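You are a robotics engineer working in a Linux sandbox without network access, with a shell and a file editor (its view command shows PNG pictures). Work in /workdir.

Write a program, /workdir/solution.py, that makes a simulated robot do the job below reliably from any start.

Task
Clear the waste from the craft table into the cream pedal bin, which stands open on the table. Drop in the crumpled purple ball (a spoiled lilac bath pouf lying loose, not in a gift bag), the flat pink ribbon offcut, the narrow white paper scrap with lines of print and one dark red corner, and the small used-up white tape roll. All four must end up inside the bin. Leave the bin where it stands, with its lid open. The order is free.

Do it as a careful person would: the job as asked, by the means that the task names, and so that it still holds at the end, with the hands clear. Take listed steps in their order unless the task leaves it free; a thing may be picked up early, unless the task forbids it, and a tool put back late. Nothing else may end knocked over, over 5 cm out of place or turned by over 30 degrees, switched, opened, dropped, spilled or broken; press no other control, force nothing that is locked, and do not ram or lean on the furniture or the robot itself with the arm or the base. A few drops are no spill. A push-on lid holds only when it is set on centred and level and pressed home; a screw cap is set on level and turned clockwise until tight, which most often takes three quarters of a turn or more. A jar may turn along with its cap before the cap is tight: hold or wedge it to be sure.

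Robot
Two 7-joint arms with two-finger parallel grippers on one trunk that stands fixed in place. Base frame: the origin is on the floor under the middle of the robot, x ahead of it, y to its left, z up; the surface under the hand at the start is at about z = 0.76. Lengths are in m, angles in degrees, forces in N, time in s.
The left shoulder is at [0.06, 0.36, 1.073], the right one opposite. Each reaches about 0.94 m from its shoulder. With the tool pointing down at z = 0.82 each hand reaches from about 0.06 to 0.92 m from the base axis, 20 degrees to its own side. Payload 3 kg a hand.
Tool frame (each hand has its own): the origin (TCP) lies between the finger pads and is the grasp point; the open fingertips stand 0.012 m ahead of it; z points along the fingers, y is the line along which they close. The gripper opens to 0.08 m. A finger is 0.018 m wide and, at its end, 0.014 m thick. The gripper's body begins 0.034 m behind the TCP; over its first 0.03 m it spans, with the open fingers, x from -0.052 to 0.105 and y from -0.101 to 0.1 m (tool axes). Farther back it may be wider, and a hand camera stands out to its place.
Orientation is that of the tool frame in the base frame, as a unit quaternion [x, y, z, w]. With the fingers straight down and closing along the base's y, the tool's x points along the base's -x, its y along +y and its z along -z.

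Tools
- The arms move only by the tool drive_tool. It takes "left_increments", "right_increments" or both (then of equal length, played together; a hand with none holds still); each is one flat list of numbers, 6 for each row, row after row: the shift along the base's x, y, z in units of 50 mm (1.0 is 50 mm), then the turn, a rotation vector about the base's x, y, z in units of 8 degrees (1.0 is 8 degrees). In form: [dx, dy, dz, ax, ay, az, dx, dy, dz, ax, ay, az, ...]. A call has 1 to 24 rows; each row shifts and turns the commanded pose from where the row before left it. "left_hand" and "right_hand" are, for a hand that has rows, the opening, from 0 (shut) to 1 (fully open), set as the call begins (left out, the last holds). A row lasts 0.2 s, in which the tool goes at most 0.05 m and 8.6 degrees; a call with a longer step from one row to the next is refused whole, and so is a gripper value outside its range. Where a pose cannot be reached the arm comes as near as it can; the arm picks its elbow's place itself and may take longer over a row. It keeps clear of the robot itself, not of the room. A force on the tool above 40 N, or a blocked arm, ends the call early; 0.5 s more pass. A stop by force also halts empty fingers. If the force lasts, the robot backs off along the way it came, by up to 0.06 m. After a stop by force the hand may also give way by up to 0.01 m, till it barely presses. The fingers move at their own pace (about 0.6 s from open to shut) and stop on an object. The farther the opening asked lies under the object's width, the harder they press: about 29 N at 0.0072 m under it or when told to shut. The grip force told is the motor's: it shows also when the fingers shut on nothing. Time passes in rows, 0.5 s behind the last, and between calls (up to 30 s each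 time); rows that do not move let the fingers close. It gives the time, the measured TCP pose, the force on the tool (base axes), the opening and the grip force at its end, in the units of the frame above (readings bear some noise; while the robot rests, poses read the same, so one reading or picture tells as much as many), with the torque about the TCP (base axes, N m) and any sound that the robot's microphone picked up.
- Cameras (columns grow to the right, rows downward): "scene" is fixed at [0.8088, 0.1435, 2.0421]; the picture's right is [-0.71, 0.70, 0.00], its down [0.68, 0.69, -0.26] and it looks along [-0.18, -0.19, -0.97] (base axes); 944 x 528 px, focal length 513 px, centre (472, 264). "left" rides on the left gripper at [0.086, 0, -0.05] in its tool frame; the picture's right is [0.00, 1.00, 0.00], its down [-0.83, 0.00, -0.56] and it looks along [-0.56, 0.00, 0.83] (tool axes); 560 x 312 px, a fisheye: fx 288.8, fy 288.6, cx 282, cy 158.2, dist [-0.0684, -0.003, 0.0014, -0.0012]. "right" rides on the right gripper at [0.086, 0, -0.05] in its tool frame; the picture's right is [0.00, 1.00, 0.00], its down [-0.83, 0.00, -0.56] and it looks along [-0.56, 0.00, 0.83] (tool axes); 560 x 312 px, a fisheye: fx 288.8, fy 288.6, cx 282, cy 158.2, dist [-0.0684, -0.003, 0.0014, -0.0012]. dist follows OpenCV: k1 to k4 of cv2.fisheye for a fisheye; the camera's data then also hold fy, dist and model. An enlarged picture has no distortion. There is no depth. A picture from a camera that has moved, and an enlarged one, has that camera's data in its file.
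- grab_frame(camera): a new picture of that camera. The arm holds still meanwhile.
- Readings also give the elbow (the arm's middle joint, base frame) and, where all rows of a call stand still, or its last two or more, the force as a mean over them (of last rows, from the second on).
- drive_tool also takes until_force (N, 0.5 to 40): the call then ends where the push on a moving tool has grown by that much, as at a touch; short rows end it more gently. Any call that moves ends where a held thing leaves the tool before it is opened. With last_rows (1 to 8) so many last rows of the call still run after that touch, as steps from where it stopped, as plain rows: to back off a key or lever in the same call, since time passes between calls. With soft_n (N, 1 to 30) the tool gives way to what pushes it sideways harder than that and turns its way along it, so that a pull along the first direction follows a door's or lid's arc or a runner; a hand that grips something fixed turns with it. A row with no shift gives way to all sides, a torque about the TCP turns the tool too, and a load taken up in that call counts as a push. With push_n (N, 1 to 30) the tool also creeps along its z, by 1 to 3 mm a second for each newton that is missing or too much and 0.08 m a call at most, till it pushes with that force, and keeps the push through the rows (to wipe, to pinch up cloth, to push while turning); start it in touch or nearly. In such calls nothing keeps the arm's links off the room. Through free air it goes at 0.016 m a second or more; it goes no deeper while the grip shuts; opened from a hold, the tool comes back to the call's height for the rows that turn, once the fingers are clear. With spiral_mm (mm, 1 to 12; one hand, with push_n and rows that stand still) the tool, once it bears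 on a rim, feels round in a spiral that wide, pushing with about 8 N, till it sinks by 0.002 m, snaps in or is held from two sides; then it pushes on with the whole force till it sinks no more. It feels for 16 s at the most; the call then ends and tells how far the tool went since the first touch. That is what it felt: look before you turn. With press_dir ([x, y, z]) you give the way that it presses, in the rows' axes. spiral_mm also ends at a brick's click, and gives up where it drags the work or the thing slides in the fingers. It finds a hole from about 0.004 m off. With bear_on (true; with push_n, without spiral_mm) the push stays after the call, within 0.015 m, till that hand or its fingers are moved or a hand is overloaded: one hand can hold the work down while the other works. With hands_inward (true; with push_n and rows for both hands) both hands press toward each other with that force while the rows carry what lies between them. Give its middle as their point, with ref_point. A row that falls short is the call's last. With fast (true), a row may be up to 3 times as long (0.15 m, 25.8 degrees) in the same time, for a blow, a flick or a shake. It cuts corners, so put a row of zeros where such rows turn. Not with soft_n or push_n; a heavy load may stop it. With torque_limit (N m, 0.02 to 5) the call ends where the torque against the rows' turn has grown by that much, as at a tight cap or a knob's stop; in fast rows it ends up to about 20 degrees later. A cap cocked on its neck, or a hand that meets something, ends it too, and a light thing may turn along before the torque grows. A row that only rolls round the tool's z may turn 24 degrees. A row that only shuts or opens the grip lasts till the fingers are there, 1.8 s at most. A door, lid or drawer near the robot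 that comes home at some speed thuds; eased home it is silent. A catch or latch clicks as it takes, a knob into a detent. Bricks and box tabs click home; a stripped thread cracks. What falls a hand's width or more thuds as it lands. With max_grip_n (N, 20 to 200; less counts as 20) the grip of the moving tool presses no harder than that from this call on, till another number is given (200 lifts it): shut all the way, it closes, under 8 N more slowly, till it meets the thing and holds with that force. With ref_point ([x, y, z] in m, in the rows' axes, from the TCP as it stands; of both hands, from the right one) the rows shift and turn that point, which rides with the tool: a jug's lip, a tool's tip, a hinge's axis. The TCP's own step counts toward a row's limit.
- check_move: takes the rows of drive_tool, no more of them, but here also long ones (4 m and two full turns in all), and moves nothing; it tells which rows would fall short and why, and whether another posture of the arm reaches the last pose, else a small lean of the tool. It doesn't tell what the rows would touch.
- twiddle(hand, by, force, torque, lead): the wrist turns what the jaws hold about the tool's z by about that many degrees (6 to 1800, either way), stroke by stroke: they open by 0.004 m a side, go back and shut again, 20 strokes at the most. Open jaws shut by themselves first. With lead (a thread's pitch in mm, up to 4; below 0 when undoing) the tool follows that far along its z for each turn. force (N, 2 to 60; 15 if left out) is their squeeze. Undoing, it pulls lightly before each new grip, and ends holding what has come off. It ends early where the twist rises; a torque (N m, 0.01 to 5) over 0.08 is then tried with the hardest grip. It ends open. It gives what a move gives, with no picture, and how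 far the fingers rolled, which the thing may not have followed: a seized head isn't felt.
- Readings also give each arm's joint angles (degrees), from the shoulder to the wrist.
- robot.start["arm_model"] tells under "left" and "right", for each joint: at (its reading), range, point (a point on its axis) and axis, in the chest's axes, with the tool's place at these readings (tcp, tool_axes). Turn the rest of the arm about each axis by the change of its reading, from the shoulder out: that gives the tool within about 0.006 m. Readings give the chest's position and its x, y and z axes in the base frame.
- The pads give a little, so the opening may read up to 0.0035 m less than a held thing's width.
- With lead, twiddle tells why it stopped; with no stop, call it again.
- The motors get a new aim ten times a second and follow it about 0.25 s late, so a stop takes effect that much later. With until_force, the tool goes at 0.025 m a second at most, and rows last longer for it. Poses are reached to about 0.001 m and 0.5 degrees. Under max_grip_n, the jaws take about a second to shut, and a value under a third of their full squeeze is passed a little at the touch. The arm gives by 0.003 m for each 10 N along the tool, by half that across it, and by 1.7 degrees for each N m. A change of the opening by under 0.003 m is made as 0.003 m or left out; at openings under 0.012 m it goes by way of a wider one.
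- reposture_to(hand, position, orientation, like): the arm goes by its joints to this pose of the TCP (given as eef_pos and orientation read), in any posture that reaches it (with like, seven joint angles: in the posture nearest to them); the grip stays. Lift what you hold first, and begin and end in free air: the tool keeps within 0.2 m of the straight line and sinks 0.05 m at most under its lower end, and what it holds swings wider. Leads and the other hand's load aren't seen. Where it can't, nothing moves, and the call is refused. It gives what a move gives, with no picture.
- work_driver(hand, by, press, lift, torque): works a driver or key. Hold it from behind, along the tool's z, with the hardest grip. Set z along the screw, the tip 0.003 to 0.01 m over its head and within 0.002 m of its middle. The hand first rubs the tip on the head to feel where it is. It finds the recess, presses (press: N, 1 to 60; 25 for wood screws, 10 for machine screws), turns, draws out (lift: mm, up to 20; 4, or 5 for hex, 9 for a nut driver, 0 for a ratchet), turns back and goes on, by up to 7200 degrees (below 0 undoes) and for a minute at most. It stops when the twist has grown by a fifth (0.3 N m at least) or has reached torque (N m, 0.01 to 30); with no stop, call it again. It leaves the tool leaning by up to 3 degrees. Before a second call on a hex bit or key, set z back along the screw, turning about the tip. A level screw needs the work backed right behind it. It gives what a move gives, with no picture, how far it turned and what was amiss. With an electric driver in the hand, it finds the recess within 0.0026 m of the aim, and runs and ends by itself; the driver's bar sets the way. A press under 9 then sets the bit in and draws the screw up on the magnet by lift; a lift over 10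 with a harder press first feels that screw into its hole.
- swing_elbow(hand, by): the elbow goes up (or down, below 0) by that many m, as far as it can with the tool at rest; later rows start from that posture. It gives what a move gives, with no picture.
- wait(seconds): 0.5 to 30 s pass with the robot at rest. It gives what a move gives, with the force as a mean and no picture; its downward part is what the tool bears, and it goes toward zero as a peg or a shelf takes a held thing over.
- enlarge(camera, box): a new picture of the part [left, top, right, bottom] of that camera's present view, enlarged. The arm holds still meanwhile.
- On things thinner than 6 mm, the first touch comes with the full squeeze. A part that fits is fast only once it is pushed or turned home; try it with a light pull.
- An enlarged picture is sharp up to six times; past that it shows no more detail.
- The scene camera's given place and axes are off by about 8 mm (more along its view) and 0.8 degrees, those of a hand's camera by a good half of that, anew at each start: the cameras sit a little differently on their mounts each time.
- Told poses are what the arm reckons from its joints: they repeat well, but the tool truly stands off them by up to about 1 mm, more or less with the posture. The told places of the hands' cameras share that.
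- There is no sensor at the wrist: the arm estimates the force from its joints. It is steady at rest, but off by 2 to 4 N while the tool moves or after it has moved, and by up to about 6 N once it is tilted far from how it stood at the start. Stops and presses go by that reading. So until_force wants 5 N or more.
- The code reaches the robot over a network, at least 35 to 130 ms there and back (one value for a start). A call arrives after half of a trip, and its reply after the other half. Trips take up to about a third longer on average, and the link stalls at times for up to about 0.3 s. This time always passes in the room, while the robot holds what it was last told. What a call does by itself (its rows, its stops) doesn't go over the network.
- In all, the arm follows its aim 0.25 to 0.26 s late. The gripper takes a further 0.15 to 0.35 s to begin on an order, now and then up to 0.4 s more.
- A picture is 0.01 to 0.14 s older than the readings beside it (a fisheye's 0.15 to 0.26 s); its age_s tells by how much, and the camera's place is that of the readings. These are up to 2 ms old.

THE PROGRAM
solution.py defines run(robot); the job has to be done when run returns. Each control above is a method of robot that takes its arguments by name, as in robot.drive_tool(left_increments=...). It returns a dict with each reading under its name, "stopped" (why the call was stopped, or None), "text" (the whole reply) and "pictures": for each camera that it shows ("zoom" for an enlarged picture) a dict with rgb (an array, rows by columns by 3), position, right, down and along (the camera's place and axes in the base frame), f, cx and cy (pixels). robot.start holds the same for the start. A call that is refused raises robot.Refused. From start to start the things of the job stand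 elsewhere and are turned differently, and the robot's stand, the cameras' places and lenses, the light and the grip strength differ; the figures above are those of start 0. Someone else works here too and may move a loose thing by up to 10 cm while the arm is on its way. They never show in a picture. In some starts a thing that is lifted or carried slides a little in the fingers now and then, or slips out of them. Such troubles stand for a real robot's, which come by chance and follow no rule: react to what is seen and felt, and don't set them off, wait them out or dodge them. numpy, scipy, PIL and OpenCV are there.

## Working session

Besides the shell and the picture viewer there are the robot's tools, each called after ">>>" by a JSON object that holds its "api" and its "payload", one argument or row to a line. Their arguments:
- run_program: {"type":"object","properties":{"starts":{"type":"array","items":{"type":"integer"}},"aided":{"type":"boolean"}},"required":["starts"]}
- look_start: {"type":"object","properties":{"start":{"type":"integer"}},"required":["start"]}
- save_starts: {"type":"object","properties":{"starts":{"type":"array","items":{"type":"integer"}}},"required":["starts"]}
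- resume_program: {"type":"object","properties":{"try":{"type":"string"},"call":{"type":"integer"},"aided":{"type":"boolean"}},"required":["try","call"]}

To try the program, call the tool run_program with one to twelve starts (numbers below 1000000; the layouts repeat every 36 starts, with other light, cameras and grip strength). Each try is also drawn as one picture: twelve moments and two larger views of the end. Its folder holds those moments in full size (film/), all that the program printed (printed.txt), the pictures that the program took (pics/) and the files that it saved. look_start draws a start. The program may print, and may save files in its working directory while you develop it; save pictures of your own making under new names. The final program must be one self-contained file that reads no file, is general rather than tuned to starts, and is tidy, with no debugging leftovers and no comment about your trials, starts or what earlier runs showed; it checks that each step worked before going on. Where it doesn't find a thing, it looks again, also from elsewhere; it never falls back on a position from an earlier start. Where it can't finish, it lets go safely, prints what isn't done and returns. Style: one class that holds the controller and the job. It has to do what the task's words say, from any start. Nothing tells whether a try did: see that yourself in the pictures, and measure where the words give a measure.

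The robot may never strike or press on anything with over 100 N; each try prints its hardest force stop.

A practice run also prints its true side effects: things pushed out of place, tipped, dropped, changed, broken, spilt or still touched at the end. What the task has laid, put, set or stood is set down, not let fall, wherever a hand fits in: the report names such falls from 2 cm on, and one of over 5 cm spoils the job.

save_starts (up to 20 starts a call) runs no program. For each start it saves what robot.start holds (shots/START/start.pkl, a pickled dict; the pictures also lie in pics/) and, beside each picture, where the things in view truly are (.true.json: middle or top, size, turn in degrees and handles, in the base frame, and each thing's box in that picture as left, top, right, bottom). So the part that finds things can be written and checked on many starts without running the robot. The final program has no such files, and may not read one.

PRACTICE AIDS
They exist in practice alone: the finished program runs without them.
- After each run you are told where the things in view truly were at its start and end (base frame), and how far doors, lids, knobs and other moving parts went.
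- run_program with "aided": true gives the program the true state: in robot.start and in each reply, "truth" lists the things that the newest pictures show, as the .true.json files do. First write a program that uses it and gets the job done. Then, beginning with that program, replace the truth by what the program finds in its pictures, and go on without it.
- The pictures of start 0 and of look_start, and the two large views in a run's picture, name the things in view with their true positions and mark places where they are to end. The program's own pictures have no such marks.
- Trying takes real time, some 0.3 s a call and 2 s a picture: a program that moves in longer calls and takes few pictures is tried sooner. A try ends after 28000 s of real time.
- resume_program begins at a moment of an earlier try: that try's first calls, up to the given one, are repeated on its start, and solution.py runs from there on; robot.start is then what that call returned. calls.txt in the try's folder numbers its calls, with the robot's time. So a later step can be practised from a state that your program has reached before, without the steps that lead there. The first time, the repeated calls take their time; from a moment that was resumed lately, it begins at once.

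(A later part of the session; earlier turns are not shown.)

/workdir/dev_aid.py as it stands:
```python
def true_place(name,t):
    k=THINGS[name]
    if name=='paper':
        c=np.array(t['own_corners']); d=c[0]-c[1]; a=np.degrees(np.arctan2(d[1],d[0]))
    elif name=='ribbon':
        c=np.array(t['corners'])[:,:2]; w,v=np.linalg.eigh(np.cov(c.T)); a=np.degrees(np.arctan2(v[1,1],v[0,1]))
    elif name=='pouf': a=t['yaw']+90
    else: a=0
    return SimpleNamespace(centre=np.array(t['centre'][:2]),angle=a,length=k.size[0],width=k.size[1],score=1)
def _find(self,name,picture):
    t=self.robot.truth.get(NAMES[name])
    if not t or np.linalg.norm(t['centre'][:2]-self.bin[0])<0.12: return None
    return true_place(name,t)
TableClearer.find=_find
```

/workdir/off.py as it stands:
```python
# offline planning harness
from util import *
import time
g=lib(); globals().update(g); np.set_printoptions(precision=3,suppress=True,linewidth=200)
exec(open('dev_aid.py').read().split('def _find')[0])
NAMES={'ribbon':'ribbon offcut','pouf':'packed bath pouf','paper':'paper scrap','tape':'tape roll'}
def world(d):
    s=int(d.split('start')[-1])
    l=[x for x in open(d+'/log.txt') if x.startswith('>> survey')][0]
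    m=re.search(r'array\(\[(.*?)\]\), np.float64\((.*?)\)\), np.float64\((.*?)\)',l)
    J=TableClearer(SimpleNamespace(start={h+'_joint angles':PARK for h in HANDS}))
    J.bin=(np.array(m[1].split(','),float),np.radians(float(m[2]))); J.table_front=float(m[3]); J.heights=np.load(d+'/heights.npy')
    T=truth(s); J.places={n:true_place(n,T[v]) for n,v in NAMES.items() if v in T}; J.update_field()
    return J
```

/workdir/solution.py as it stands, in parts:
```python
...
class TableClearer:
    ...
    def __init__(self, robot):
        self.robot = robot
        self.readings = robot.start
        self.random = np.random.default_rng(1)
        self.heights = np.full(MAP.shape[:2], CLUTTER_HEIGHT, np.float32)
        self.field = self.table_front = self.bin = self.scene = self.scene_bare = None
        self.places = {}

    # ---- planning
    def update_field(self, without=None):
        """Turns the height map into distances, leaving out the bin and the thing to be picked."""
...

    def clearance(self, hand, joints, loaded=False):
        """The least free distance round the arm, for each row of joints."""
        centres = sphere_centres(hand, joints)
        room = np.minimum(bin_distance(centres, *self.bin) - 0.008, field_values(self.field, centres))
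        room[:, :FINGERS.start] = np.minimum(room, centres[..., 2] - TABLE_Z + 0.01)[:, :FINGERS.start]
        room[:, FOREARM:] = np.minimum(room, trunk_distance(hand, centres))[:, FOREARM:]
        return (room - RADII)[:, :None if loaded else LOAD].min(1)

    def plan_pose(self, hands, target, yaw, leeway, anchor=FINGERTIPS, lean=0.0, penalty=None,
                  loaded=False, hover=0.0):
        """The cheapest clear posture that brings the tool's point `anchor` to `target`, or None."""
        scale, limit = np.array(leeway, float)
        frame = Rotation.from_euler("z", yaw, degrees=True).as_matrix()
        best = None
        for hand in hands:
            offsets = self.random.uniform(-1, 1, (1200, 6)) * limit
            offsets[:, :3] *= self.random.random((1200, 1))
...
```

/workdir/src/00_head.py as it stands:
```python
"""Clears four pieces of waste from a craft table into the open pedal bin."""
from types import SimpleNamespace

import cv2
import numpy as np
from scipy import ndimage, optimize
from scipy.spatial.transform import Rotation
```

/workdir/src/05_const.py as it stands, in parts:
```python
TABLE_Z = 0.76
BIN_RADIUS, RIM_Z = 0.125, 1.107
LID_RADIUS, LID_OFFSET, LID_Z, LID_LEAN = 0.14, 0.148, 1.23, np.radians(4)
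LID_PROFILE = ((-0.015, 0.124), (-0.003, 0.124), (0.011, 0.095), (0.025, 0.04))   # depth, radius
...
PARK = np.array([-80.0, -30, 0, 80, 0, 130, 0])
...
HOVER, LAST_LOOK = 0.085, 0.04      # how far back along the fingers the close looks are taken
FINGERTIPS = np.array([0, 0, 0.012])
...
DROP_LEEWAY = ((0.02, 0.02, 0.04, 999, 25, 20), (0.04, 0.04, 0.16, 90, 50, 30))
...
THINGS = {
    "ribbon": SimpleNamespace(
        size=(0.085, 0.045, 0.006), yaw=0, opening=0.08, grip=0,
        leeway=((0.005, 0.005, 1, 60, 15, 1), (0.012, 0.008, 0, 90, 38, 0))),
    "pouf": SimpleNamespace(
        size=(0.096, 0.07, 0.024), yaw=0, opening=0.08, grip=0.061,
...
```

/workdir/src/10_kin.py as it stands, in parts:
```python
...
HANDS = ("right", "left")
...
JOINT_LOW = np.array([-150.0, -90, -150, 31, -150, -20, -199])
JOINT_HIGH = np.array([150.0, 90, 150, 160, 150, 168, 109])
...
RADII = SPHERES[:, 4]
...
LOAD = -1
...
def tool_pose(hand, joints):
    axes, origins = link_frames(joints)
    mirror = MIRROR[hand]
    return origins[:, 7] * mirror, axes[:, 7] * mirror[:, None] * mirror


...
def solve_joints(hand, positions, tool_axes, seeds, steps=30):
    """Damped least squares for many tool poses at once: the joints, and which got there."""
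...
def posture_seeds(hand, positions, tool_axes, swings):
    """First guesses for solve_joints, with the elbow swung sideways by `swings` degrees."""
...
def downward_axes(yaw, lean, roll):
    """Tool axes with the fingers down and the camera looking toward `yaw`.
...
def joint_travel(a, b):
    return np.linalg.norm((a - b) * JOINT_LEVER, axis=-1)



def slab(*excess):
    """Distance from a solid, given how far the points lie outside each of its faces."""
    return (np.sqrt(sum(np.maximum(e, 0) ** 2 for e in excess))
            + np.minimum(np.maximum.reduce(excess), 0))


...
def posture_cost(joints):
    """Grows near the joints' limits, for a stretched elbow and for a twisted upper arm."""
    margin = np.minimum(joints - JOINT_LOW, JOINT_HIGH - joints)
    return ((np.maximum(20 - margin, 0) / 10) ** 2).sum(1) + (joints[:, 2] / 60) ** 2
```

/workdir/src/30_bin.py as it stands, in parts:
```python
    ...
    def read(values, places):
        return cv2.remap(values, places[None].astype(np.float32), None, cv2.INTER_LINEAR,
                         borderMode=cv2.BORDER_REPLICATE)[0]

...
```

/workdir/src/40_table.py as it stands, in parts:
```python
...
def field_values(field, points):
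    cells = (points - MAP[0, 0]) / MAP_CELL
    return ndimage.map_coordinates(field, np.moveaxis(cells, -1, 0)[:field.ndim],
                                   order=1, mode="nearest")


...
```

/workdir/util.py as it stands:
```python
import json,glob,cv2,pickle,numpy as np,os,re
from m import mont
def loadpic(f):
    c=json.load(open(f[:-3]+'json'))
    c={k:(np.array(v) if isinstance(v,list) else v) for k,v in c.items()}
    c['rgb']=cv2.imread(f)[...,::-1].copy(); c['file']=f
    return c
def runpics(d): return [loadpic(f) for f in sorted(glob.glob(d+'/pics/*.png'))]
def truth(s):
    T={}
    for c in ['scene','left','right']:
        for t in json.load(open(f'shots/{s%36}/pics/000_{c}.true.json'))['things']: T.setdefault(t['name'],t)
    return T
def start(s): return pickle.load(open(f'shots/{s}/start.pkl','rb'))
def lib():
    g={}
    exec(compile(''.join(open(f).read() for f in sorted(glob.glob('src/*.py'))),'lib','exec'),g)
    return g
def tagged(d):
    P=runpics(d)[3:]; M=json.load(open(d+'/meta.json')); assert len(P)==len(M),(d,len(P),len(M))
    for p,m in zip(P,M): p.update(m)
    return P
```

View /workdir/runs/013_start10/film.png

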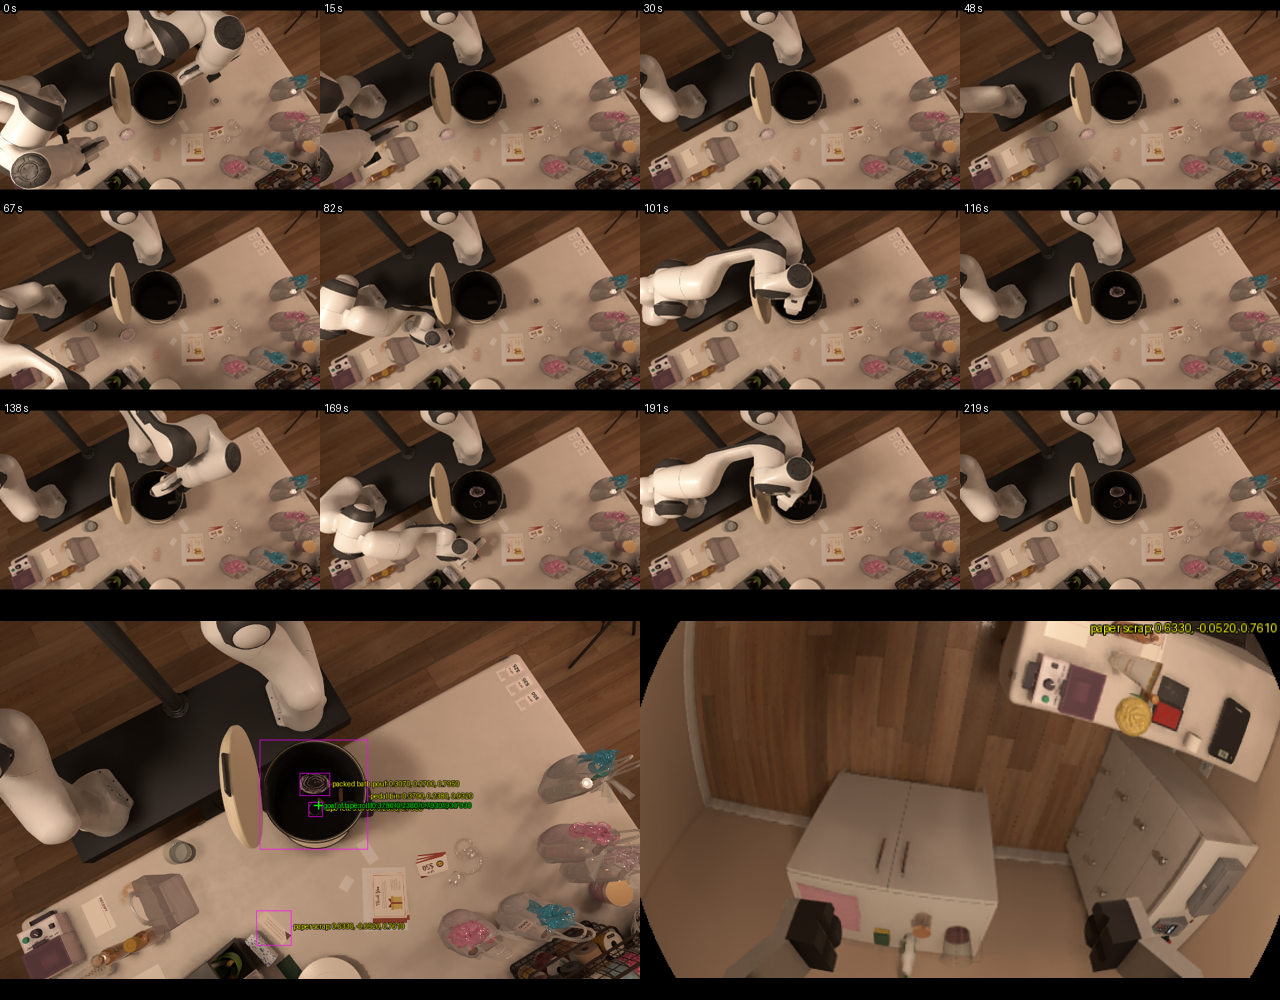

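```bash
cd /workdir; cp -r src src_v1; python3 - <<'E'
s=open('src/70_plan.py').read()
i=s.index('    def plan_pose'); head=s[:i]
new='''    def plan_pose(self, hand, target, yaw, leeway, anchor=FINGERTIPS, lean=0.0, penalty=None,
                  loaded=False, hover=0.0):
        """The cheapest clear posture that brings the tool's point `anchor` to `target`, or None.

        With `hover`, the posture is that from which the tool goes the last stretch, along `way`.
        """
        scale, limit = np.c_[leeway, (1.5, 1)]
        frame = Rotation.from_euler("z", yaw, degrees=True).as_matrix()
        offsets = self.random.uniform(-1, 1, (1500, 7)) * limit
        offsets[:, :3] *= self.random.random((1500, 1))
        flips, seeds = self.random.choice([0, 180], 1500), None
        for spread in (0.3, 0.3, 0.2, 0.1, 0.05, 0.02, 0):
            axes = downward_axes(yaw + flips + offsets[:, 3], lean + offsets[:, 4], offsets[:, 5])
            positions = target + offsets[:, :3] @ frame.T - axes @ anchor
            ways = axes[..., 2] + np.abs(offsets[:, 6:]) * (DOWN - axes[..., 2])
            if seeds is None:
                seeds = posture_seeds(hand, positions, axes, self.random.uniform(-50, 50, 1500))
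            joints, reached = solve_joints(hand, positions, axes, seeds, 20)
            above, reached_above = solve_joints(hand, positions - hover * ways, axes, joints,
                                                8 if hover else 0)
            room = np.array([self.clearance(hand, joints, loaded),
                             self.clearance(hand, above, loaded)])
            cost = (((offsets / scale) ** 2).sum(1)
                    + ((np.maximum(0.035 - room, 0) / 0.01) ** 2).sum(0)
                    + posture_cost(joints) + joint_travel(above, self.joints(hand))
                    + 1000 * ~(reached & reached_above))
            if penalty:
                cost += penalty(positions, axes)
            order = np.argsort(cost)
            if spread:
                parents = order[:20][np.arange(300) % 20]
                noise = spread * self.random.normal(size=(300, 14))
                noise[:20] = 0
                offsets = np.clip(offsets[parents] + noise[:, :7] * limit, -limit, limit)
                flips, seeds = flips[parents], joints[parents] + 50 * noise[:, 7:]
        k = order[0]
        if cost[k] > 1000 or room[:, k].min() < 0.003:
            return None
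        return SimpleNamespace(hand=hand, position=positions[k], axes=axes[k], way=ways[k],
                               joints=above[k], cost=cost[k], room=room[:, k], offsets=offsets[k])

    def posture_rates(self, hand, joints, ends, loaded):
        """What it costs to pass through each posture; infinite where there is too little room."""
        positions, axes = tool_pose(hand, joints)
        height = positions[:, 2] - TABLE_Z
        room = self.clearance(hand, joints, loaded)
        for end, cramped in zip(ends, 0.022 - self.clearance(hand, ends, loaded)):
            room += np.maximum(cramped - 0.1 * joint_travel(joints, end), 0)
        rate = (1 + (np.maximum(0.06 - room, 0) / 0.015) ** 3 + 0.1 * posture_cost(joints)
                + 20 * np.maximum(axes[:, 2, 2] + 0.8, 0))
        if loaded:      # what slips out should not fall far, and land on open table
            beside_bin = np.linalg.norm(positions[:, :2] - self.bin[0], axis=1) > 0.08
            ground = np.minimum(field_values(self.field[..., 8], positions),
                                positions[:, 0] - self.table_front)
            rate += beside_bin * 10 * height * (2 - np.clip(ground / 0.15, 0, 1))
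        else:
            rate += 20 * np.maximum(0.22 - height, 0)
        return np.where((room > 0.016) & (height > 0.05), rate, np.inf)

    def leg_costs(self, hand, starts, goals, ends, loaded, spacing):
        """The cost of each straight move from joints to joints, tried every `spacing` metres."""
        lengths = joint_travel(starts, goals)
        counts = (lengths / spacing).astype(int) + 1
        legs = np.repeat(np.arange(len(counts)), counts)
        share = (np.arange(len(legs)) - (np.cumsum(counts) - counts)[legs] + 0.5) / counts[legs]
        joints = starts[legs] + share[:, None] * (goals - starts)[legs]
        rates = self.posture_rates(hand, joints, ends, loaded)
        return np.bincount(legs, rates) / counts * (lengths + 0.06)

    def stepping_stones(self, hand, end, count):
        """Random postures round and above one, the tool the more upright the higher they lie."""
        position, axes = tool_pose(hand, end)
        rise = self.random.random((count, 1)) ** 1.5 * max(1.6 - position[0, 2], 0.2)
        noise = self.random.normal(size=(count, 13))
        positions = position - rise * DOWN + noise[:, :3] * (0.015 + 0.25 * rise)
        turn = (np.cross(axes[0, :, 2], DOWN) * np.minimum(4 * rise, 1)
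                + noise[:, 3:6] * (0.1 + rise) * [0.4, 0.4, 1.2])
        turned = Rotation.from_rotvec(turn).as_matrix() @ axes
        return solve_joints(hand, positions, turned, end + 15 * noise[:, 6:], 8)[0]

    def cheapest_chain(self, hand, nodes, pairs, loaded, spacing):
        """The cheapest chain of nodes from the first to the last over the given pairs, or None."""
        first, second = np.nonzero(np.triu(pairs | pairs.T, 1))
        costs = np.full(pairs.shape, np.inf)
        costs[first, second] = self.leg_costs(hand, nodes[first], nodes[second], nodes[[0, -1]],
                                              loaded, spacing)
        before = csgraph.dijkstra(costs, False, 0, return_predecessors=True)[1]
        if before[-1] < 0:
            return None
        chain = [len(nodes) - 1]
        while chain[0]:
            chain.insert(0, before[chain[0]])
        return nodes[chain]

    def plan_route(self, hand, start, goal, loaded=False):
        """Joint waypoints that lead clear of everything to `goal`, or None."""
        ends = np.array([start, goal])
        for count in (100, 200, 400):
            sides = [self.stepping_stones(hand, end, 5 * count) for end in ends]
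            between = sides[0] + self.random.random((5 * count, 1)) * (sides[1] - sides[0])
            nodes = [ends[:1], self.trail[hand][-25:]]
            for stones in (*sides, between):
                rates = self.posture_rates(hand, stones, ends, loaded)
                nodes.append(stones[np.argsort(rates * self.random.random(len(rates)) ** 2)[:count]])
            nodes = np.vstack([*nodes, goal])
            ranks = joint_travel(nodes[:, None], nodes).argsort(1).argsort(1)
            ranks[[0, -1]] //= 8
            chain = self.cheapest_chain(hand, nodes, ranks < 14, loaded, 0.035)
            for spread in (8, 4, 2):
                if chain is None:
                    break
                middles = np.vstack([chain[1:-1], (chain[1:] + chain[:-1]) / 2])
                nearby = middles[self.random.integers(len(middles), size=24)]
                nearby += spread * self.random.normal(size=nearby.shape)
                nodes = np.vstack([chain[:-1], np.clip(nearby, JOINT_LOW, JOINT_HIGH), goal])
                chain = self.cheapest_chain(hand, nodes, np.ones((len(nodes),) * 2, bool), loaded,
                                            0.005 * spread)
            if chain is not None:
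                return chain[1:]
        return None
'''
head=head.replace("        self.places = {}\n","        self.places = {}\n        self.trail = {hand: [PARK] for hand in HANDS}\n")
open('src/70_plan.py','w').write(head+new)
s=open('src/00_head.py').read().replace("from scipy.spatial","from scipy.sparse import csgraph\nfrom scipy.spatial"); open('src/00_head.py','w').write(s)
s=open('src/05_const.py').read().replace("TABLE_Z = 0.76\n","TABLE_Z = 0.76\nDOWN = np.array([0, 0, -1.0])\n"); open('src/05_const.py','w').write(s)
E
cat > t8.py <<'E'
from off import *
import sys
for d in sorted(glob.glob('runs/013_*')):
    J=world(d)
    for name in J.places:
        J.update_field(J.places[name]); p=J.places[name]; th=THINGS[name]
        t=time.time()
        Gs=[J.plan_pose(h,np.r_[p.centre,TABLE_Z+.002],p.angle+th.yaw,th.leeway,hover=HOVER) for h in HANDS]
        G=min(filter(None,Gs),key=lambda g:g.cost); h=G.hand
        spot=J.plan_pose(h, np.r_[J.bin[0], RIM_Z + 0.01], 0, DROP_LEEWAY, loaded=True)
        o='%s %-6s %s cost %.1f room %s slant %.1f lean %d spot %s %.1fs'%(d[-7:],name,h[0],G.cost,G.room,abs(G.offsets[6]),G.offsets[4],spot and spot.room[0].round(3),time.time()-t)
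        for a,b,loaded in ((PARK,G.joints,False),(G.joints,spot.joints,True)):
            t=time.time(); r=J.plan_route(h,a,b,loaded)
            if r is None: o+=' | NONE'; continue
            c=np.vstack([a,r]); path=np.vstack([np.linspace(u,v,60) for u,v in zip(c,c[1:])]); P,A=tool_pose(h,path)
            o+=' | n%d cost %.1f room %.3f top %.2f tilt %d %.1fs'%(len(r),J.leg_costs(h,c[:-1],c[1:],c[[0,-1]],loaded,.01).sum(),J.clearance(h,path,loaded).min(),P[:,2].max(),np.degrees(np.arccos(-A[:,2,2])).max(),time.time()-t)
        print(o,flush=True)
E
timeout 560 python3 t8.py
```

```text
_start0 ribbon r cost 2.9 room [0.033 0.036] slant 0.5 lean 8 spot 0.034 1.0s | n2 cost 1.9 room 0.036 top 1.49 tilt 23 0.7s | n3 cost 3.7 room 0.034 top 1.24 tilt 37 0.6s
_start0 pouf   r cost 1.1 room [0.055 0.058] slant 0.0 lean 0 spot 0.033 0.9s | n2 cost 1.4 room 0.055 top 1.49 tilt 22 0.7s | n3 cost 3.3 room 0.033 top 1.29 tilt 37 0.6s
_start0 paper  r cost 11.6 room [0.013 0.032] slant 0.8 lean 27 spot 0.033 0.9s | n2 cost 2.9 room 0.032 top 1.49 tilt 27 0.7s | n3 cost 4.6 room -0.006 top 1.35 tilt 39 0.7s
_start0 tape   l cost 1.2 room [0.049 0.085] slant 0.0 lean 0 spot 0.035 1.0s | n1 cost 1.5 room 0.085 top 1.49 tilt 3 0.6s | n4 cost 3.3 room 0.035 top 1.24 tilt 28 0.5s
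_start1 ribbon r cost 1.5 room [0.041 0.061] slant 0.0 lean 0 spot 0.03 1.0s | n2 cost 1.9 room 0.054 top 1.49 tilt 18 0.8s | NONE
_start1 pouf   r cost 1.4 room [0.055 0.097] slant 0.0 lean 0 spot 0.033 1.0s | n2 cost 1.7 room 0.064 top 1.49 tilt 27 0.7s | NONE
_start1 paper  l cost 10.5 room [0.014 0.035] slant 0.1 lean 26 spot 0.037 1.0s | n3 cost 4.1 room 0.035 top 1.49 tilt 26 1.5s | n5 cost 12.6 room 0.018 top 1.52 tilt 26 1.5s
_start1 tape   l cost 0.9 room [0.051 0.054] slant 0.0 lean 0 spot 0.039 1.0s | n1 cost 1.3 room 0.046 top 1.49 tilt 4 0.5s | n3 cost 3.7 room 0.039 top 1.31 tilt 9 0.6s
start10 ribbon r cost 3.1 room [0.035 0.033] slant 0.2 lean 14 spot 0.027 1.0s | n4 cost 3.8 room 0.033 top 1.49 tilt 36 1.0s | n6 cost 10.8 room 0.027 top 1.38 tilt 19 1.4s
start10 pouf   r cost 1.5 room [0.055 0.035] slant 0.0 lean 3 spot 0.031 1.0s | n2 cost 2.4 room 0.035 top 1.49 tilt 17 0.8s | n7 cost 11.7 room 0.031 top 1.39 tilt 30 1.3s
start10 paper  r cost 22.0 room [0.005 0.022] slant 0.8 lean 20 spot 0.031 1.0s | n3 cost 9.2 room 0.022 top 1.49 tilt 22 1.8s | n8 cost 16.4 room -0.010 top 1.32 tilt 24 1.6s
start10 tape   l cost 0.9 room [0.055 0.055] slant 0.0 lean 0 spot 0.036 0.9s | n1 cost 1.2 room 0.055 top 1.49 tilt 5 0.6s | n4 cost 4.7 room 0.036 top 1.29 tilt 14 0.7s
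start14 ribbon r cost 1.7 room [0.035 0.034] slant 0.0 lean 3 spot 0.033 0.9s | n2 cost 4.1 room 0.024 top 1.57 tilt 40 0.7s | n5 cost 11.8 room 0.019 top 1.45 tilt 32 0.8s
start14 pouf   r cost 1.1 room [0.055 0.038] slant 0.1 lean 0 spot 0.033 0.8s | n3 cost 2.2 room 0.038 top 1.49 tilt 19 0.8s | n5 cost 9.0 room 0.033 top 1.47 tilt 34 1.3s
start14 paper  r cost 12.0 room [0.013 0.034] slant 0.6 lean 26 spot 0.033 0.8s | n3 cost 4.8 room 0.029 top 1.49 tilt 26 0.7s | n6 cost 12.1 room 0.001 top 1.39 tilt 31 1.0s
start14 tape   l cost 2.1 room [0.029 0.035] slant 0.1 lean 6 spot 0.037 0.8s | n1 cost 1.5 room 0.035 top 1.49 tilt 6 0.5s | n4 cost 3.3 room 0.030 top 1.26 tilt 15 0.5s
start17 ribbon r cost 1.9 room [0.04  0.034] slant 0.0 lean 8 spot 0.035 0.8s | n3 cost 3.5 room 0.030 top 1.49 tilt 25 0.7s | n6 cost 16.0 room 0.019 top 1.43 tilt 23 0.6s
start17 pouf   r cost 1.4 room [0.055 0.072] slant 0.0 lean 0 spot 0.038 0.7s | n2 cost 1.7 room 0.060 top 1.49 tilt 30 0.6s | n6 cost 16.4 room 0.026 top 1.39 tilt 32 0.7s
start17 paper  l cost 10.7 room [0.015 0.035] slant 0.1 lean 26 spot 0.039 0.7s | n5 cost 5.0 room 0.035 top 1.49 tilt 26 1.0s | n7 cost 19.8 room 0.020 top 1.52 tilt 38 1.3s
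start17 tape   l cost 2.3 room [0.023 0.035] slant 0.1 lean 0 spot 0.047 0.8s | n1 cost 1.2 room 0.035 top 1.49 tilt 4 0.4s | n3 cost 4.4 room 0.022 top 1.26 tilt 13 0.4s
start18 ribbon r cost 0.9 room [0.053 0.053] slant 0.1 lean 0 spot 0.034 0.7s | n2 cost 1.6 room 0.046 top 1.49 tilt 5 0.5s | n4 cost 4.9 room 0.034 top 1.31 tilt 33 0.6s
start18 pouf   r cost 0.8 room [0.047 0.047] slant 0.0 lean 0 spot 0.035 0.7s | n2 cost 1.8 room 0.046 top 1.49 tilt 12 0.5s | n4 cost 5.3 room 0.035 top 1.29 tilt 17 0.7s
start18 paper  r cost 9.6 room [0.014 0.034] slant 0.5 lean 27 spot 0.036 0.9s | n2 cost 2.2 room 0.034 top 1.49 tilt 27 0.7s | n4 cost 5.5 room 0.004 top 1.26 tilt 27 0.9s
start18 tape   l cost 4.1 room [0.022 0.034] slant 0.0 lean 9 spot 0.027 0.9s | n2 cost 4.4 room 0.019 top 1.49 tilt 20 0.8s | n6 cost 13.9 room 0.016 top 1.47 tilt 36 2.8s
_start2 ribbon r cost 1.2 room [0.052 0.062] slant 0.1 lean 0 spot 0.032 1.0s | n2 cost 1.5 room 0.055 top 1.49 tilt 7 0.7s | n3 cost 3.8 room 0.032 top 1.28 tilt 34 0.6s
_start2 pouf   r cost 2.4 room [0.055 0.078] slant 0.0 lean -1 spot 0.034 1.1s | n3 cost 2.0 room 0.051 top 1.49 tilt 8 1.0s | n4 cost 5.5 room 0.034 top 1.31 tilt 41 1.0s
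_start2 paper  r cost 12.3 room [0.009 0.045] slant 0.0 lean 22 spot 0.034 1.0s | n2 cost 2.2 room 0.045 top 1.49 tilt 22 1.1s | n4 cost 6.7 room 0.015 top 1.29 tilt 34 0.9s
_start2 tape   l cost 1.1 room [0.044 0.079] slant 0.0 lean 0 spot 0.034 1.0s | n2 cost 1.4 room 0.064 top 1.49 tilt 15 0.8s | n3 cost 4.0 room 0.034 top 1.25 tilt 21 0.6s
start24 ribbon r cost 1.4 room [0.053 0.066] slant 0.0 lean 2 spot 0.034 1.0s | n2 cost 1.7 room 0.055 top 1.49 tilt 17 0.8s | n3 cost 3.7 room 0.034 top 1.26 tilt 21 0.5s
start24 pouf   r cost 1.1 room [0.055 0.095] slant 0.0 lean 0 spot 0.035 1.0s | n2 cost 1.5 room 0.083 top 1.49 tilt 14 0.8s | n4 cost 3.4 room 0.035 top 1.26 tilt 27 0.6s
start24 paper  r cost 10.6 room [0.013 0.059] slant 0.1 lean 27 spot 0.036 1.0s | n2 cost 2.0 room 0.055 top 1.49 tilt 27 0.9s | n3 cost 3.9 room 0.020 top 1.25 tilt 27 0.6s
start24 tape   l cost 1.2 room [0.043 0.045] slant 0.0 lean 0 spot 0.033 1.0s | n2 cost 1.5 room 0.045 top 1.49 tilt 16 0.8s | n2 cost 3.2 room 0.033 top 1.30 tilt 33 0.5s
start29 ribbon r cost 1.5 room [0.053 0.056] slant 0.1 lean 0 spot 0.044 1.0s | n2 cost 1.9 room 0.056 top 1.49 tilt 25 1.0s | n3 cost 3.2 room 0.044 top 1.29 tilt 15 0.5s
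start29 pouf   r cost 1.3 room [0.055 0.098] slant 0.0 lean 0 spot 0.039 1.0s | n2 cost 1.6 room 0.054 top 1.49 tilt 27 0.9s | n4 cost 3.5 room 0.039 top 1.37 tilt 35 0.8s
start29 paper  l cost 9.7 room [0.015 0.035] slant 0.1 lean 26 spot 0.04 1.0s | n3 cost 2.5 room 0.035 top 1.49 tilt 29 1.9s | n3 cost 6.0 room 0.021 top 1.29 tilt 26 0.8s
start29 tape   l cost 1.4 room [0.035 0.041] slant 0.1 lean 0 spot 0.049 1.0s | n2 cost 1.6 room 0.041 top 1.49 tilt 9 0.6s | n3 cost 7.9 room 0.041 top 1.53 tilt 25 1.3s
_start3 ribbon r cost 1.5 room [0.035 0.038] slant 0.1 lean -4 spot 0.043 1.0s | n2 cost 1.9 room 0.038 top 1.49 tilt 6 0.9s | n3 cost 3.8 room 0.033 top 1.25 tilt 15 0.6s
_start3 pouf   r cost 1.1 room [0.055 0.091] slant 0.0 lean 0 spot 0.04 1.0s | n2 cost 1.5 room 0.053 top 1.49 tilt 8 0.7s | n3 cost 3.0 room 0.040 top 1.26 tilt 16 0.5s
_start3 paper  r cost 10.5 room [0.014 0.03 ] slant 0.9 lean 26 spot 0.042 1.0s | n2 cost 3.4 room 0.030 top 1.49 tilt 35 1.0s | n4 cost 4.9 room -0.008 top 1.32 tilt 31 0.7s
_start3 tape   l cost 2.5 room [0.034 0.033] slant 0.3 lean 8 spot 0.035 0.9s | n2 cost 1.8 room 0.033 top 1.49 tilt 15 0.8s | n5 cost 7.8 room 0.033 top 1.51 tilt 26 0.9s
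start31 ribbon r cost 9.1 room [0.03  0.039] slant 0.4 lean -32 spot 0.036 1.0s | n4 cost 4.8 room 0.037 top 1.49 tilt 32 1.0s | n7 cost 24.8 room 0.024 top 1.53 tilt 42 1.1s
start31 pouf   r cost 1.5 room [0.038 0.035] slant 0.0 lean 0 spot 0.035 1.0s | n2 cost 2.0 room 0.035 top 1.49 tilt 11 0.9s | n5 cost 12.7 room 0.023 top 1.54 tilt 39 3.0s
start31 paper  r cost 19.9 room [0.011 0.026] slant 1.0 lean 26 spot 0.032 1.0s | n6 cost 8.0 room 0.026 top 1.49 tilt 26 1.1s | NONE
start31 tape   l cost 1.0 room [0.055 0.09 ] slant 0.0 lean 0 spot 0.039 1.1s | n1 cost 1.2 room 0.090 top 1.49 tilt 3 0.7s | n3 cost 4.1 room 0.039 top 1.28 tilt 24 0.7s
start33 ribbon r cost 2.7 room [0.031 0.034] slant 0.1 lean -14 spot 0.037 1.1s | n2 cost 2.1 room 0.034 top 1.49 tilt 14 1.0s | n3 cost 3.6 room 0.034 top 1.24 tilt 14 0.6s
start33 pouf   r cost 1.3 room [0.055 0.071] slant 0.0 lean 0 spot 0.044 1.0s | n2 cost 1.7 room 0.057 top 1.49 tilt 9 0.8s | n4 cost 3.4 room 0.042 top 1.32 tilt 20 0.6s
start33 paper  l cost 12.0 room [0.013 0.032] slant 0.6 lean 27 spot 0.038 0.9s | n3 cost 3.4 room 0.032 top 1.49 tilt 27 1.3s | n4 cost 8.4 room 0.001 top 1.33 tilt 27 1.2s
start33 tape   l cost 2.9 room [0.022 0.044] slant 0.0 lean -4 spot 0.049 1.0s | n1 cost 1.3 room 0.044 top 1.49 tilt 4 0.6s | n5 cost 7.1 room 0.009 top 1.51 tilt 9 0.9s
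```

```bash
cd /workdir; python3 - <<'E'
s=open('src/70_plan.py').read()
s=s.replace('''    def clearance(self, hand, joints, loaded=False):
        """The least free distance round the arm, for each row of joints."""''','''    def rooms(self, hand, joints, loaded=False):
        """The free distance round each of the arm's spheres, for each row of joints."""''')
s=s.replace("return (room - RADII)[:, :None if loaded else LOAD].min(1)","return (room - RADII)[:, :None if loaded else LOAD]")
s=s.replace('''            room = np.array([self.clearance(hand, joints, loaded),
                             self.clearance(hand, above, loaded)])''','''            room = np.array([self.rooms(hand, both, loaded).min(1) for both in (joints, above)])''')
s=s.replace('''        room = self.clearance(hand, joints, loaded)
        for end, cramped in zip(ends, 0.022 - self.clearance(hand, ends, loaded)):
            room += np.maximum(cramped - 0.1 * joint_travel(joints, end), 0)
''','''        room = self.rooms(hand, joints, loaded)
        for end, cramped in zip(ends, 0.022 - self.rooms(hand, ends, loaded)):
            room += np.maximum(cramped - 0.1 * joint_travel(joints, end)[:, None], 0)
        room = room.min(1)
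''')
i=s.index('    def stepping_stones')
s=s[:i]+'''    def stepping_stones(self, hand, bases):
        """A random posture near each of the given ones, with the tool mostly more upright."""
        positions, axes = tool_pose(hand, bases)
        size, rise = self.random.random((2, len(bases), 1))
        noise = size * self.random.normal(size=(len(bases), 13))
        positions += 0.07 * noise[:, :3] - DOWN * size * rise * (1.55 - positions[:, 2:])
        turn = size * np.cross(axes[..., 2], DOWN) + noise[:, 3:6] * [0.25, 0.25, 0.6]
        turned = Rotation.from_rotvec(turn).as_matrix() @ axes
        return solve_joints(hand, positions, turned, bases + 20 * noise[:, 6:], 6)[0]

    def link(self, hand, nodes, pairs, loaded, spacing):
        """The matrix of the costs of the legs between the marked pairs of nodes; 0 for the rest."""
        first, second = np.nonzero(np.triu(pairs | pairs.T, 1))
        costs = np.zeros(pairs.shape)
        costs[first, second] = self.leg_costs(hand, nodes[first], nodes[second], nodes[:2],
                                              loaded, spacing)
        return costs

    def straighten(self, hand, chain, loaded):
        """Makes a chain of postures shorter and roomier, and checks it closely. None if it fails."""
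        for spread in (10, 7, 4, 2):
            if chain is not None:
                legs = self.random.integers(len(chain) - 1, size=24)
                nearby = chain[legs] + self.random.random((24, 1)) * (chain[legs + 1] - chain[legs])
                nearby = np.clip(nearby + self.random.normal(0, spread, (24, 7)), JOINT_LOW, JOINT_HIGH)
                nodes = np.vstack([chain[[0, -1]], chain[1:-1], nearby])
                pairs = np.ones((len(nodes), len(nodes)), bool)
                chain = cheapest_chain(nodes, self.link(hand, nodes, pairs, loaded, 0.004 * spread))
        return chain

    def plan_route(self, hand, start, goal, loaded=False):
        """Joint waypoints that lead clear of everything to `goal`, or None.

        A roadmap of postures grows from both ends until it joins them.
        """
        nodes, costs = np.vstack([start, goal, *self.trail[hand][-25:]]), np.zeros((0, 0))
        for turn in range(20):
            apart = joint_travel(nodes[:, None], nodes)
            pairs = apart.argsort(1).argsort(1) < 12
            pairs[:len(costs)] = False
            costs = (np.pad(costs, (0, len(nodes) - len(costs)))
                     + self.link(hand, nodes, pairs, loaded, 0.025))
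            if turn > 1:
                chain = self.straighten(hand, cheapest_chain(nodes, costs), loaded)
                if chain is not None:
                    return chain[1:]
            lonely = np.isfinite(csgraph.dijkstra(costs, False, [0, 1])) / (apart < 0.2).sum(1)
            sides = [nodes[self.random.choice(len(nodes), 300, p=side / side.sum())] for side in lonely]
            bases = np.vstack(sides)
            bases += self.random.random((600, 1)) ** 3 * (np.vstack(sides[::-1]) - bases)
            stones = self.stepping_stones(hand, bases)
            rates = self.posture_rates(hand, stones, nodes[:2], loaded) * self.random.random(600) ** 4
            nodes = np.vstack([nodes, *(half[np.argsort(rate)[:50]] for half, rate
                                        in zip(np.split(stones, 2), np.split(rates, 2)))])
        return None
'''
open('src/70_plan.py','w').write(s)
s=open('src/10_kin.py').read()
s=s.replace('''


def slab(''','''

def cheapest_chain(nodes, costs):
    """The nodes on the cheapest way from the first to the second, or None if there is none."""
    before = csgraph.dijkstra(costs, False, 0, return_predecessors=True)[1]
    chain = [1]
    while chain[0] > 0:
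        chain.insert(0, before[chain[0]])
    return nodes[chain] if chain[0] == 0 else None


def slab(''')
open('src/10_kin.py','w').write(s)
E
cat > t8.py <<'E'
from off import *
import sys
for s in sys.argv[1:]:
    d=f'runs/013_start{s}'; J=world(d)
    for name in J.places:
      J.update_field(J.places[name]); p=J.places[name]; th=THINGS[name]
      for h in HANDS:
        t=time.time()
        G=J.plan_pose(h,np.r_[p.centre,TABLE_Z+.002],p.angle+th.yaw,th.leeway,hover=HOVER)
        if not G or G.cost>30: continue
        spot=J.plan_pose(h, np.r_[J.bin[0], RIM_Z + 0.01], 0, DROP_LEEWAY, loaded=True)
        o='%s %-6s %s cost %4.1f room %s lean %d spot %s'%(d[-7:],name,h[0],G.cost,G.room,G.offsets[4],spot and spot.room[0].round(3))
        for a,b,loaded in ((PARK,G.joints,False),(G.joints,spot.joints,True)):
            t=time.time(); r=J.plan_route(h,a,b,loaded)
            if r is None: o+=' | NONE %.1fs'%(time.time()-t); continue
            c=np.vstack([a,r]); path=np.vstack([np.linspace(u,v,60) for u,v in zip(c,c[1:])]); P,A=tool_pose(h,path)
            o+=' | n%d cost %.1f room %.3f top %.2f tilt %d %.1fs'%(len(r),J.leg_costs(h,c[:-1],c[1:],c[[0,-1]],loaded,.01).sum(),J.rooms(h,path).min(),P[:,2].max(),np.degrees(np.arccos(-A[:,2,2])).max(),time.time()-t)
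        print(o,flush=True)
E
(timeout 560 python3 t8.py 1 10 14 > /tmp/a.txt &  timeout 560 python3 t8.py 17 18 31 > /tmp/b.txt; wait); cat /tmp/a.txt /tmp/b.txt
```

```text
_start1 ribbon r cost  1.5 room [0.041 0.061] lean 0 spot 0.031 | n2 cost 1.8 room 0.053 top 1.49 tilt 17 1.4s | n5 cost 17.0 room 0.019 top 1.40 tilt 22 1.7s
_start1 ribbon l cost  4.2 room [0.033 0.035] lean 9 spot 0.037 | n4 cost 4.0 room 0.035 top 1.49 tilt 19 2.1s | n7 cost 16.8 room 0.035 top 1.42 tilt 33 2.9s
_start1 pouf   r cost  1.4 room [0.055 0.096] lean 0 spot 0.031 | n2 cost 1.7 room 0.058 top 1.49 tilt 25 1.4s | n5 cost 17.2 room 0.027 top 1.53 tilt 30 2.2s
_start1 pouf   l cost  2.0 room [0.045 0.034] lean 0 spot 0.038 | n3 cost 3.1 room 0.034 top 1.49 tilt 19 1.6s | n5 cost 9.4 room 0.034 top 1.55 tilt 25 1.9s
_start1 paper  r cost 10.6 room [0.015 0.046] lean 26 spot 0.032 | n3 cost 3.8 room 0.035 top 1.49 tilt 26 1.9s | n9 cost 27.3 room 0.016 top 1.40 tilt 26 5.5s
_start1 paper  l cost 10.7 room [0.016 0.034] lean 25 spot 0.038 | n5 cost 4.2 room 0.034 top 1.49 tilt 26 2.6s | n6 cost 18.8 room 0.028 top 1.37 tilt 31 2.7s
_start1 tape   l cost  0.9 room [0.052 0.054] lean 0 spot 0.034 | n1 cost 1.3 room 0.046 top 1.49 tilt 4 1.0s | n3 cost 3.8 room 0.034 top 1.29 tilt 17 1.0s
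start10 ribbon r cost  3.1 room [0.035 0.033] lean 14 spot 0.03 | n4 cost 5.9 room 0.018 top 1.49 tilt 41 1.2s | n5 cost 10.0 room 0.028 top 1.38 tilt 18 2.3s
start10 ribbon l cost 20.0 room [0.008 0.021] lean -36 spot 0.035 | n2 cost 2.6 room 0.021 top 1.49 tilt 36 1.3s | n3 cost 8.1 room 0.021 top 1.42 tilt 36 1.3s
start10 pouf   r cost  1.5 room [0.055 0.034] lean 3 spot 0.027 | n3 cost 2.7 room 0.034 top 1.49 tilt 10 1.3s | n6 cost 12.4 room 0.024 top 1.29 tilt 20 1.6s
start10 paper  r cost 21.6 room [0.008 0.02 ] lean 22 spot 0.027 | n5 cost 12.3 room 0.020 top 1.49 tilt 22 2.1s | n8 cost 19.2 room 0.020 top 1.30 tilt 22 1.8s
start10 tape   l cost  0.9 room [0.055 0.055] lean 0 spot 0.036 | n1 cost 1.2 room 0.055 top 1.49 tilt 5 0.9s | n3 cost 4.1 room 0.036 top 1.28 tilt 15 1.0s
start14 ribbon r cost  1.7 room [0.035 0.034] lean 3 spot 0.029 | n2 cost 4.2 room 0.018 top 1.49 tilt 14 1.2s | n6 cost 8.0 room 0.029 top 1.34 tilt 30 1.7s
start14 pouf   r cost  1.1 room [0.055 0.036] lean 0 spot 0.031 | n3 cost 2.4 room 0.036 top 1.49 tilt 18 1.4s | n5 cost 8.9 room 0.031 top 1.48 tilt 24 1.9s
start14 paper  r cost 12.1 room [0.013 0.031] lean 27 spot 0.029 | n4 cost 5.3 room 0.031 top 1.49 tilt 27 1.2s | n5 cost 11.4 room 0.027 top 1.37 tilt 31 1.5s
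start14 tape   l cost  2.1 room [0.03  0.035] lean 7 spot 0.035 | n1 cost 1.5 room 0.035 top 1.49 tilt 7 1.0s | n3 cost 3.6 room 0.035 top 1.26 tilt 16 0.7s
start17 ribbon r cost  1.9 room [0.04  0.034] lean 8 spot 0.035 | n4 cost 4.0 room 0.031 top 1.49 tilt 17 1.5s | n6 cost 16.7 room 0.018 top 1.42 tilt 24 1.1s
start17 ribbon l cost  3.6 room [0.055 0.029] lean 3 spot 0.047 | n5 cost 4.2 room 0.029 top 1.49 tilt 30 1.8s | n7 cost 14.0 room 0.029 top 1.48 tilt 20 2.4s
start17 pouf   r cost  1.4 room [0.055 0.073] lean 0 spot 0.034 | n2 cost 1.7 room 0.058 top 1.49 tilt 19 1.3s | n6 cost 12.2 room 0.032 top 1.54 tilt 24 2.1s
start17 pouf   l cost  1.5 room [0.035 0.055] lean 0 spot 0.044 | n3 cost 2.6 room 0.049 top 1.49 tilt 9 1.5s | n5 cost 9.2 room 0.044 top 1.52 tilt 25 1.8s
start17 paper  r cost 11.6 room [0.015 0.034] lean 26 spot 0.035 | n5 cost 5.7 room 0.033 top 1.49 tilt 26 2.3s | n11 cost 21.9 room 0.023 top 1.43 tilt 26 2.7s
start17 paper  l cost 10.8 room [0.015 0.035] lean 26 spot 0.051 | n4 cost 6.1 room 0.025 top 1.49 tilt 26 2.5s | n8 cost 14.8 room 0.033 top 1.48 tilt 26 3.0s
start17 tape   l cost  2.3 room [0.023 0.034] lean 0 spot 0.045 | n1 cost 1.2 room 0.034 top 1.49 tilt 5 1.0s | n2 cost 4.4 room 0.034 top 1.31 tilt 8 1.0s
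start18 ribbon r cost  0.9 room [0.053 0.053] lean 0 spot 0.035 | n2 cost 1.7 room 0.046 top 1.49 tilt 13 1.1s | n3 cost 4.9 room 0.035 top 1.28 tilt 17 1.1s
start18 pouf   r cost  0.8 room [0.048 0.048] lean 0 spot 0.042 | n2 cost 1.8 room 0.046 top 1.49 tilt 11 0.8s | n3 cost 5.0 room 0.042 top 1.26 tilt 12 1.2s
start18 paper  r cost  9.5 room [0.013 0.049] lean 27 spot 0.036 | n2 cost 2.1 room 0.046 top 1.49 tilt 27 1.2s | n4 cost 5.8 room 0.036 top 1.28 tilt 27 1.3s
start18 tape   r cost 13.1 room [0.024 0.031] lean -29 spot 0.039 | n4 cost 13.7 room 0.018 top 1.49 tilt 29 5.6s | n6 cost 23.3 room 0.021 top 1.59 tilt 36 4.7s
start18 tape   l cost  4.1 room [0.022 0.036] lean 10 spot 0.028 | n2 cost 4.7 room 0.019 top 1.49 tilt 38 1.5s | n5 cost 15.4 room 0.026 top 1.50 tilt 40 1.9s
start31 ribbon r cost  9.1 room [0.03  0.039] lean -32 spot 0.033 | n3 cost 4.9 room 0.024 top 1.49 tilt 50 1.8s | n7 cost 16.8 room 0.026 top 1.54 tilt 47 2.2s
start31 ribbon l cost 11.3 room [0.031 0.032] lean -32 spot 0.037 | n5 cost 6.6 room 0.031 top 1.49 tilt 37 2.6s | n7 cost 14.1 room 0.031 top 1.49 tilt 35 2.3s
start31 pouf   r cost  1.5 room [0.042 0.034] lean 0 spot 0.034 | n2 cost 2.1 room 0.034 top 1.49 tilt 16 0.9s | n9 cost 22.3 room 0.023 top 1.42 tilt 29 2.4s
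start31 pouf   l cost  3.5 room [0.044 0.033] lean 4 spot 0.037 | n4 cost 4.6 room 0.033 top 1.49 tilt 22 1.9s | n7 cost 11.0 room 0.033 top 1.51 tilt 36 2.3s
start31 paper  r cost 19.8 room [0.012 0.028] lean 26 spot 0.034 | n3 cost 6.9 room 0.025 top 1.49 tilt 30 1.4s | n7 cost 24.5 room 0.017 top 1.57 tilt 45 2.7s
start31 tape   l cost  1.0 room [0.055 0.09 ] lean 0 spot 0.039 | n1 cost 1.2 room 0.090 top 1.49 tilt 3 0.9s | n4 cost 3.9 room 0.039 top 1.26 tilt 5 1.1s
```

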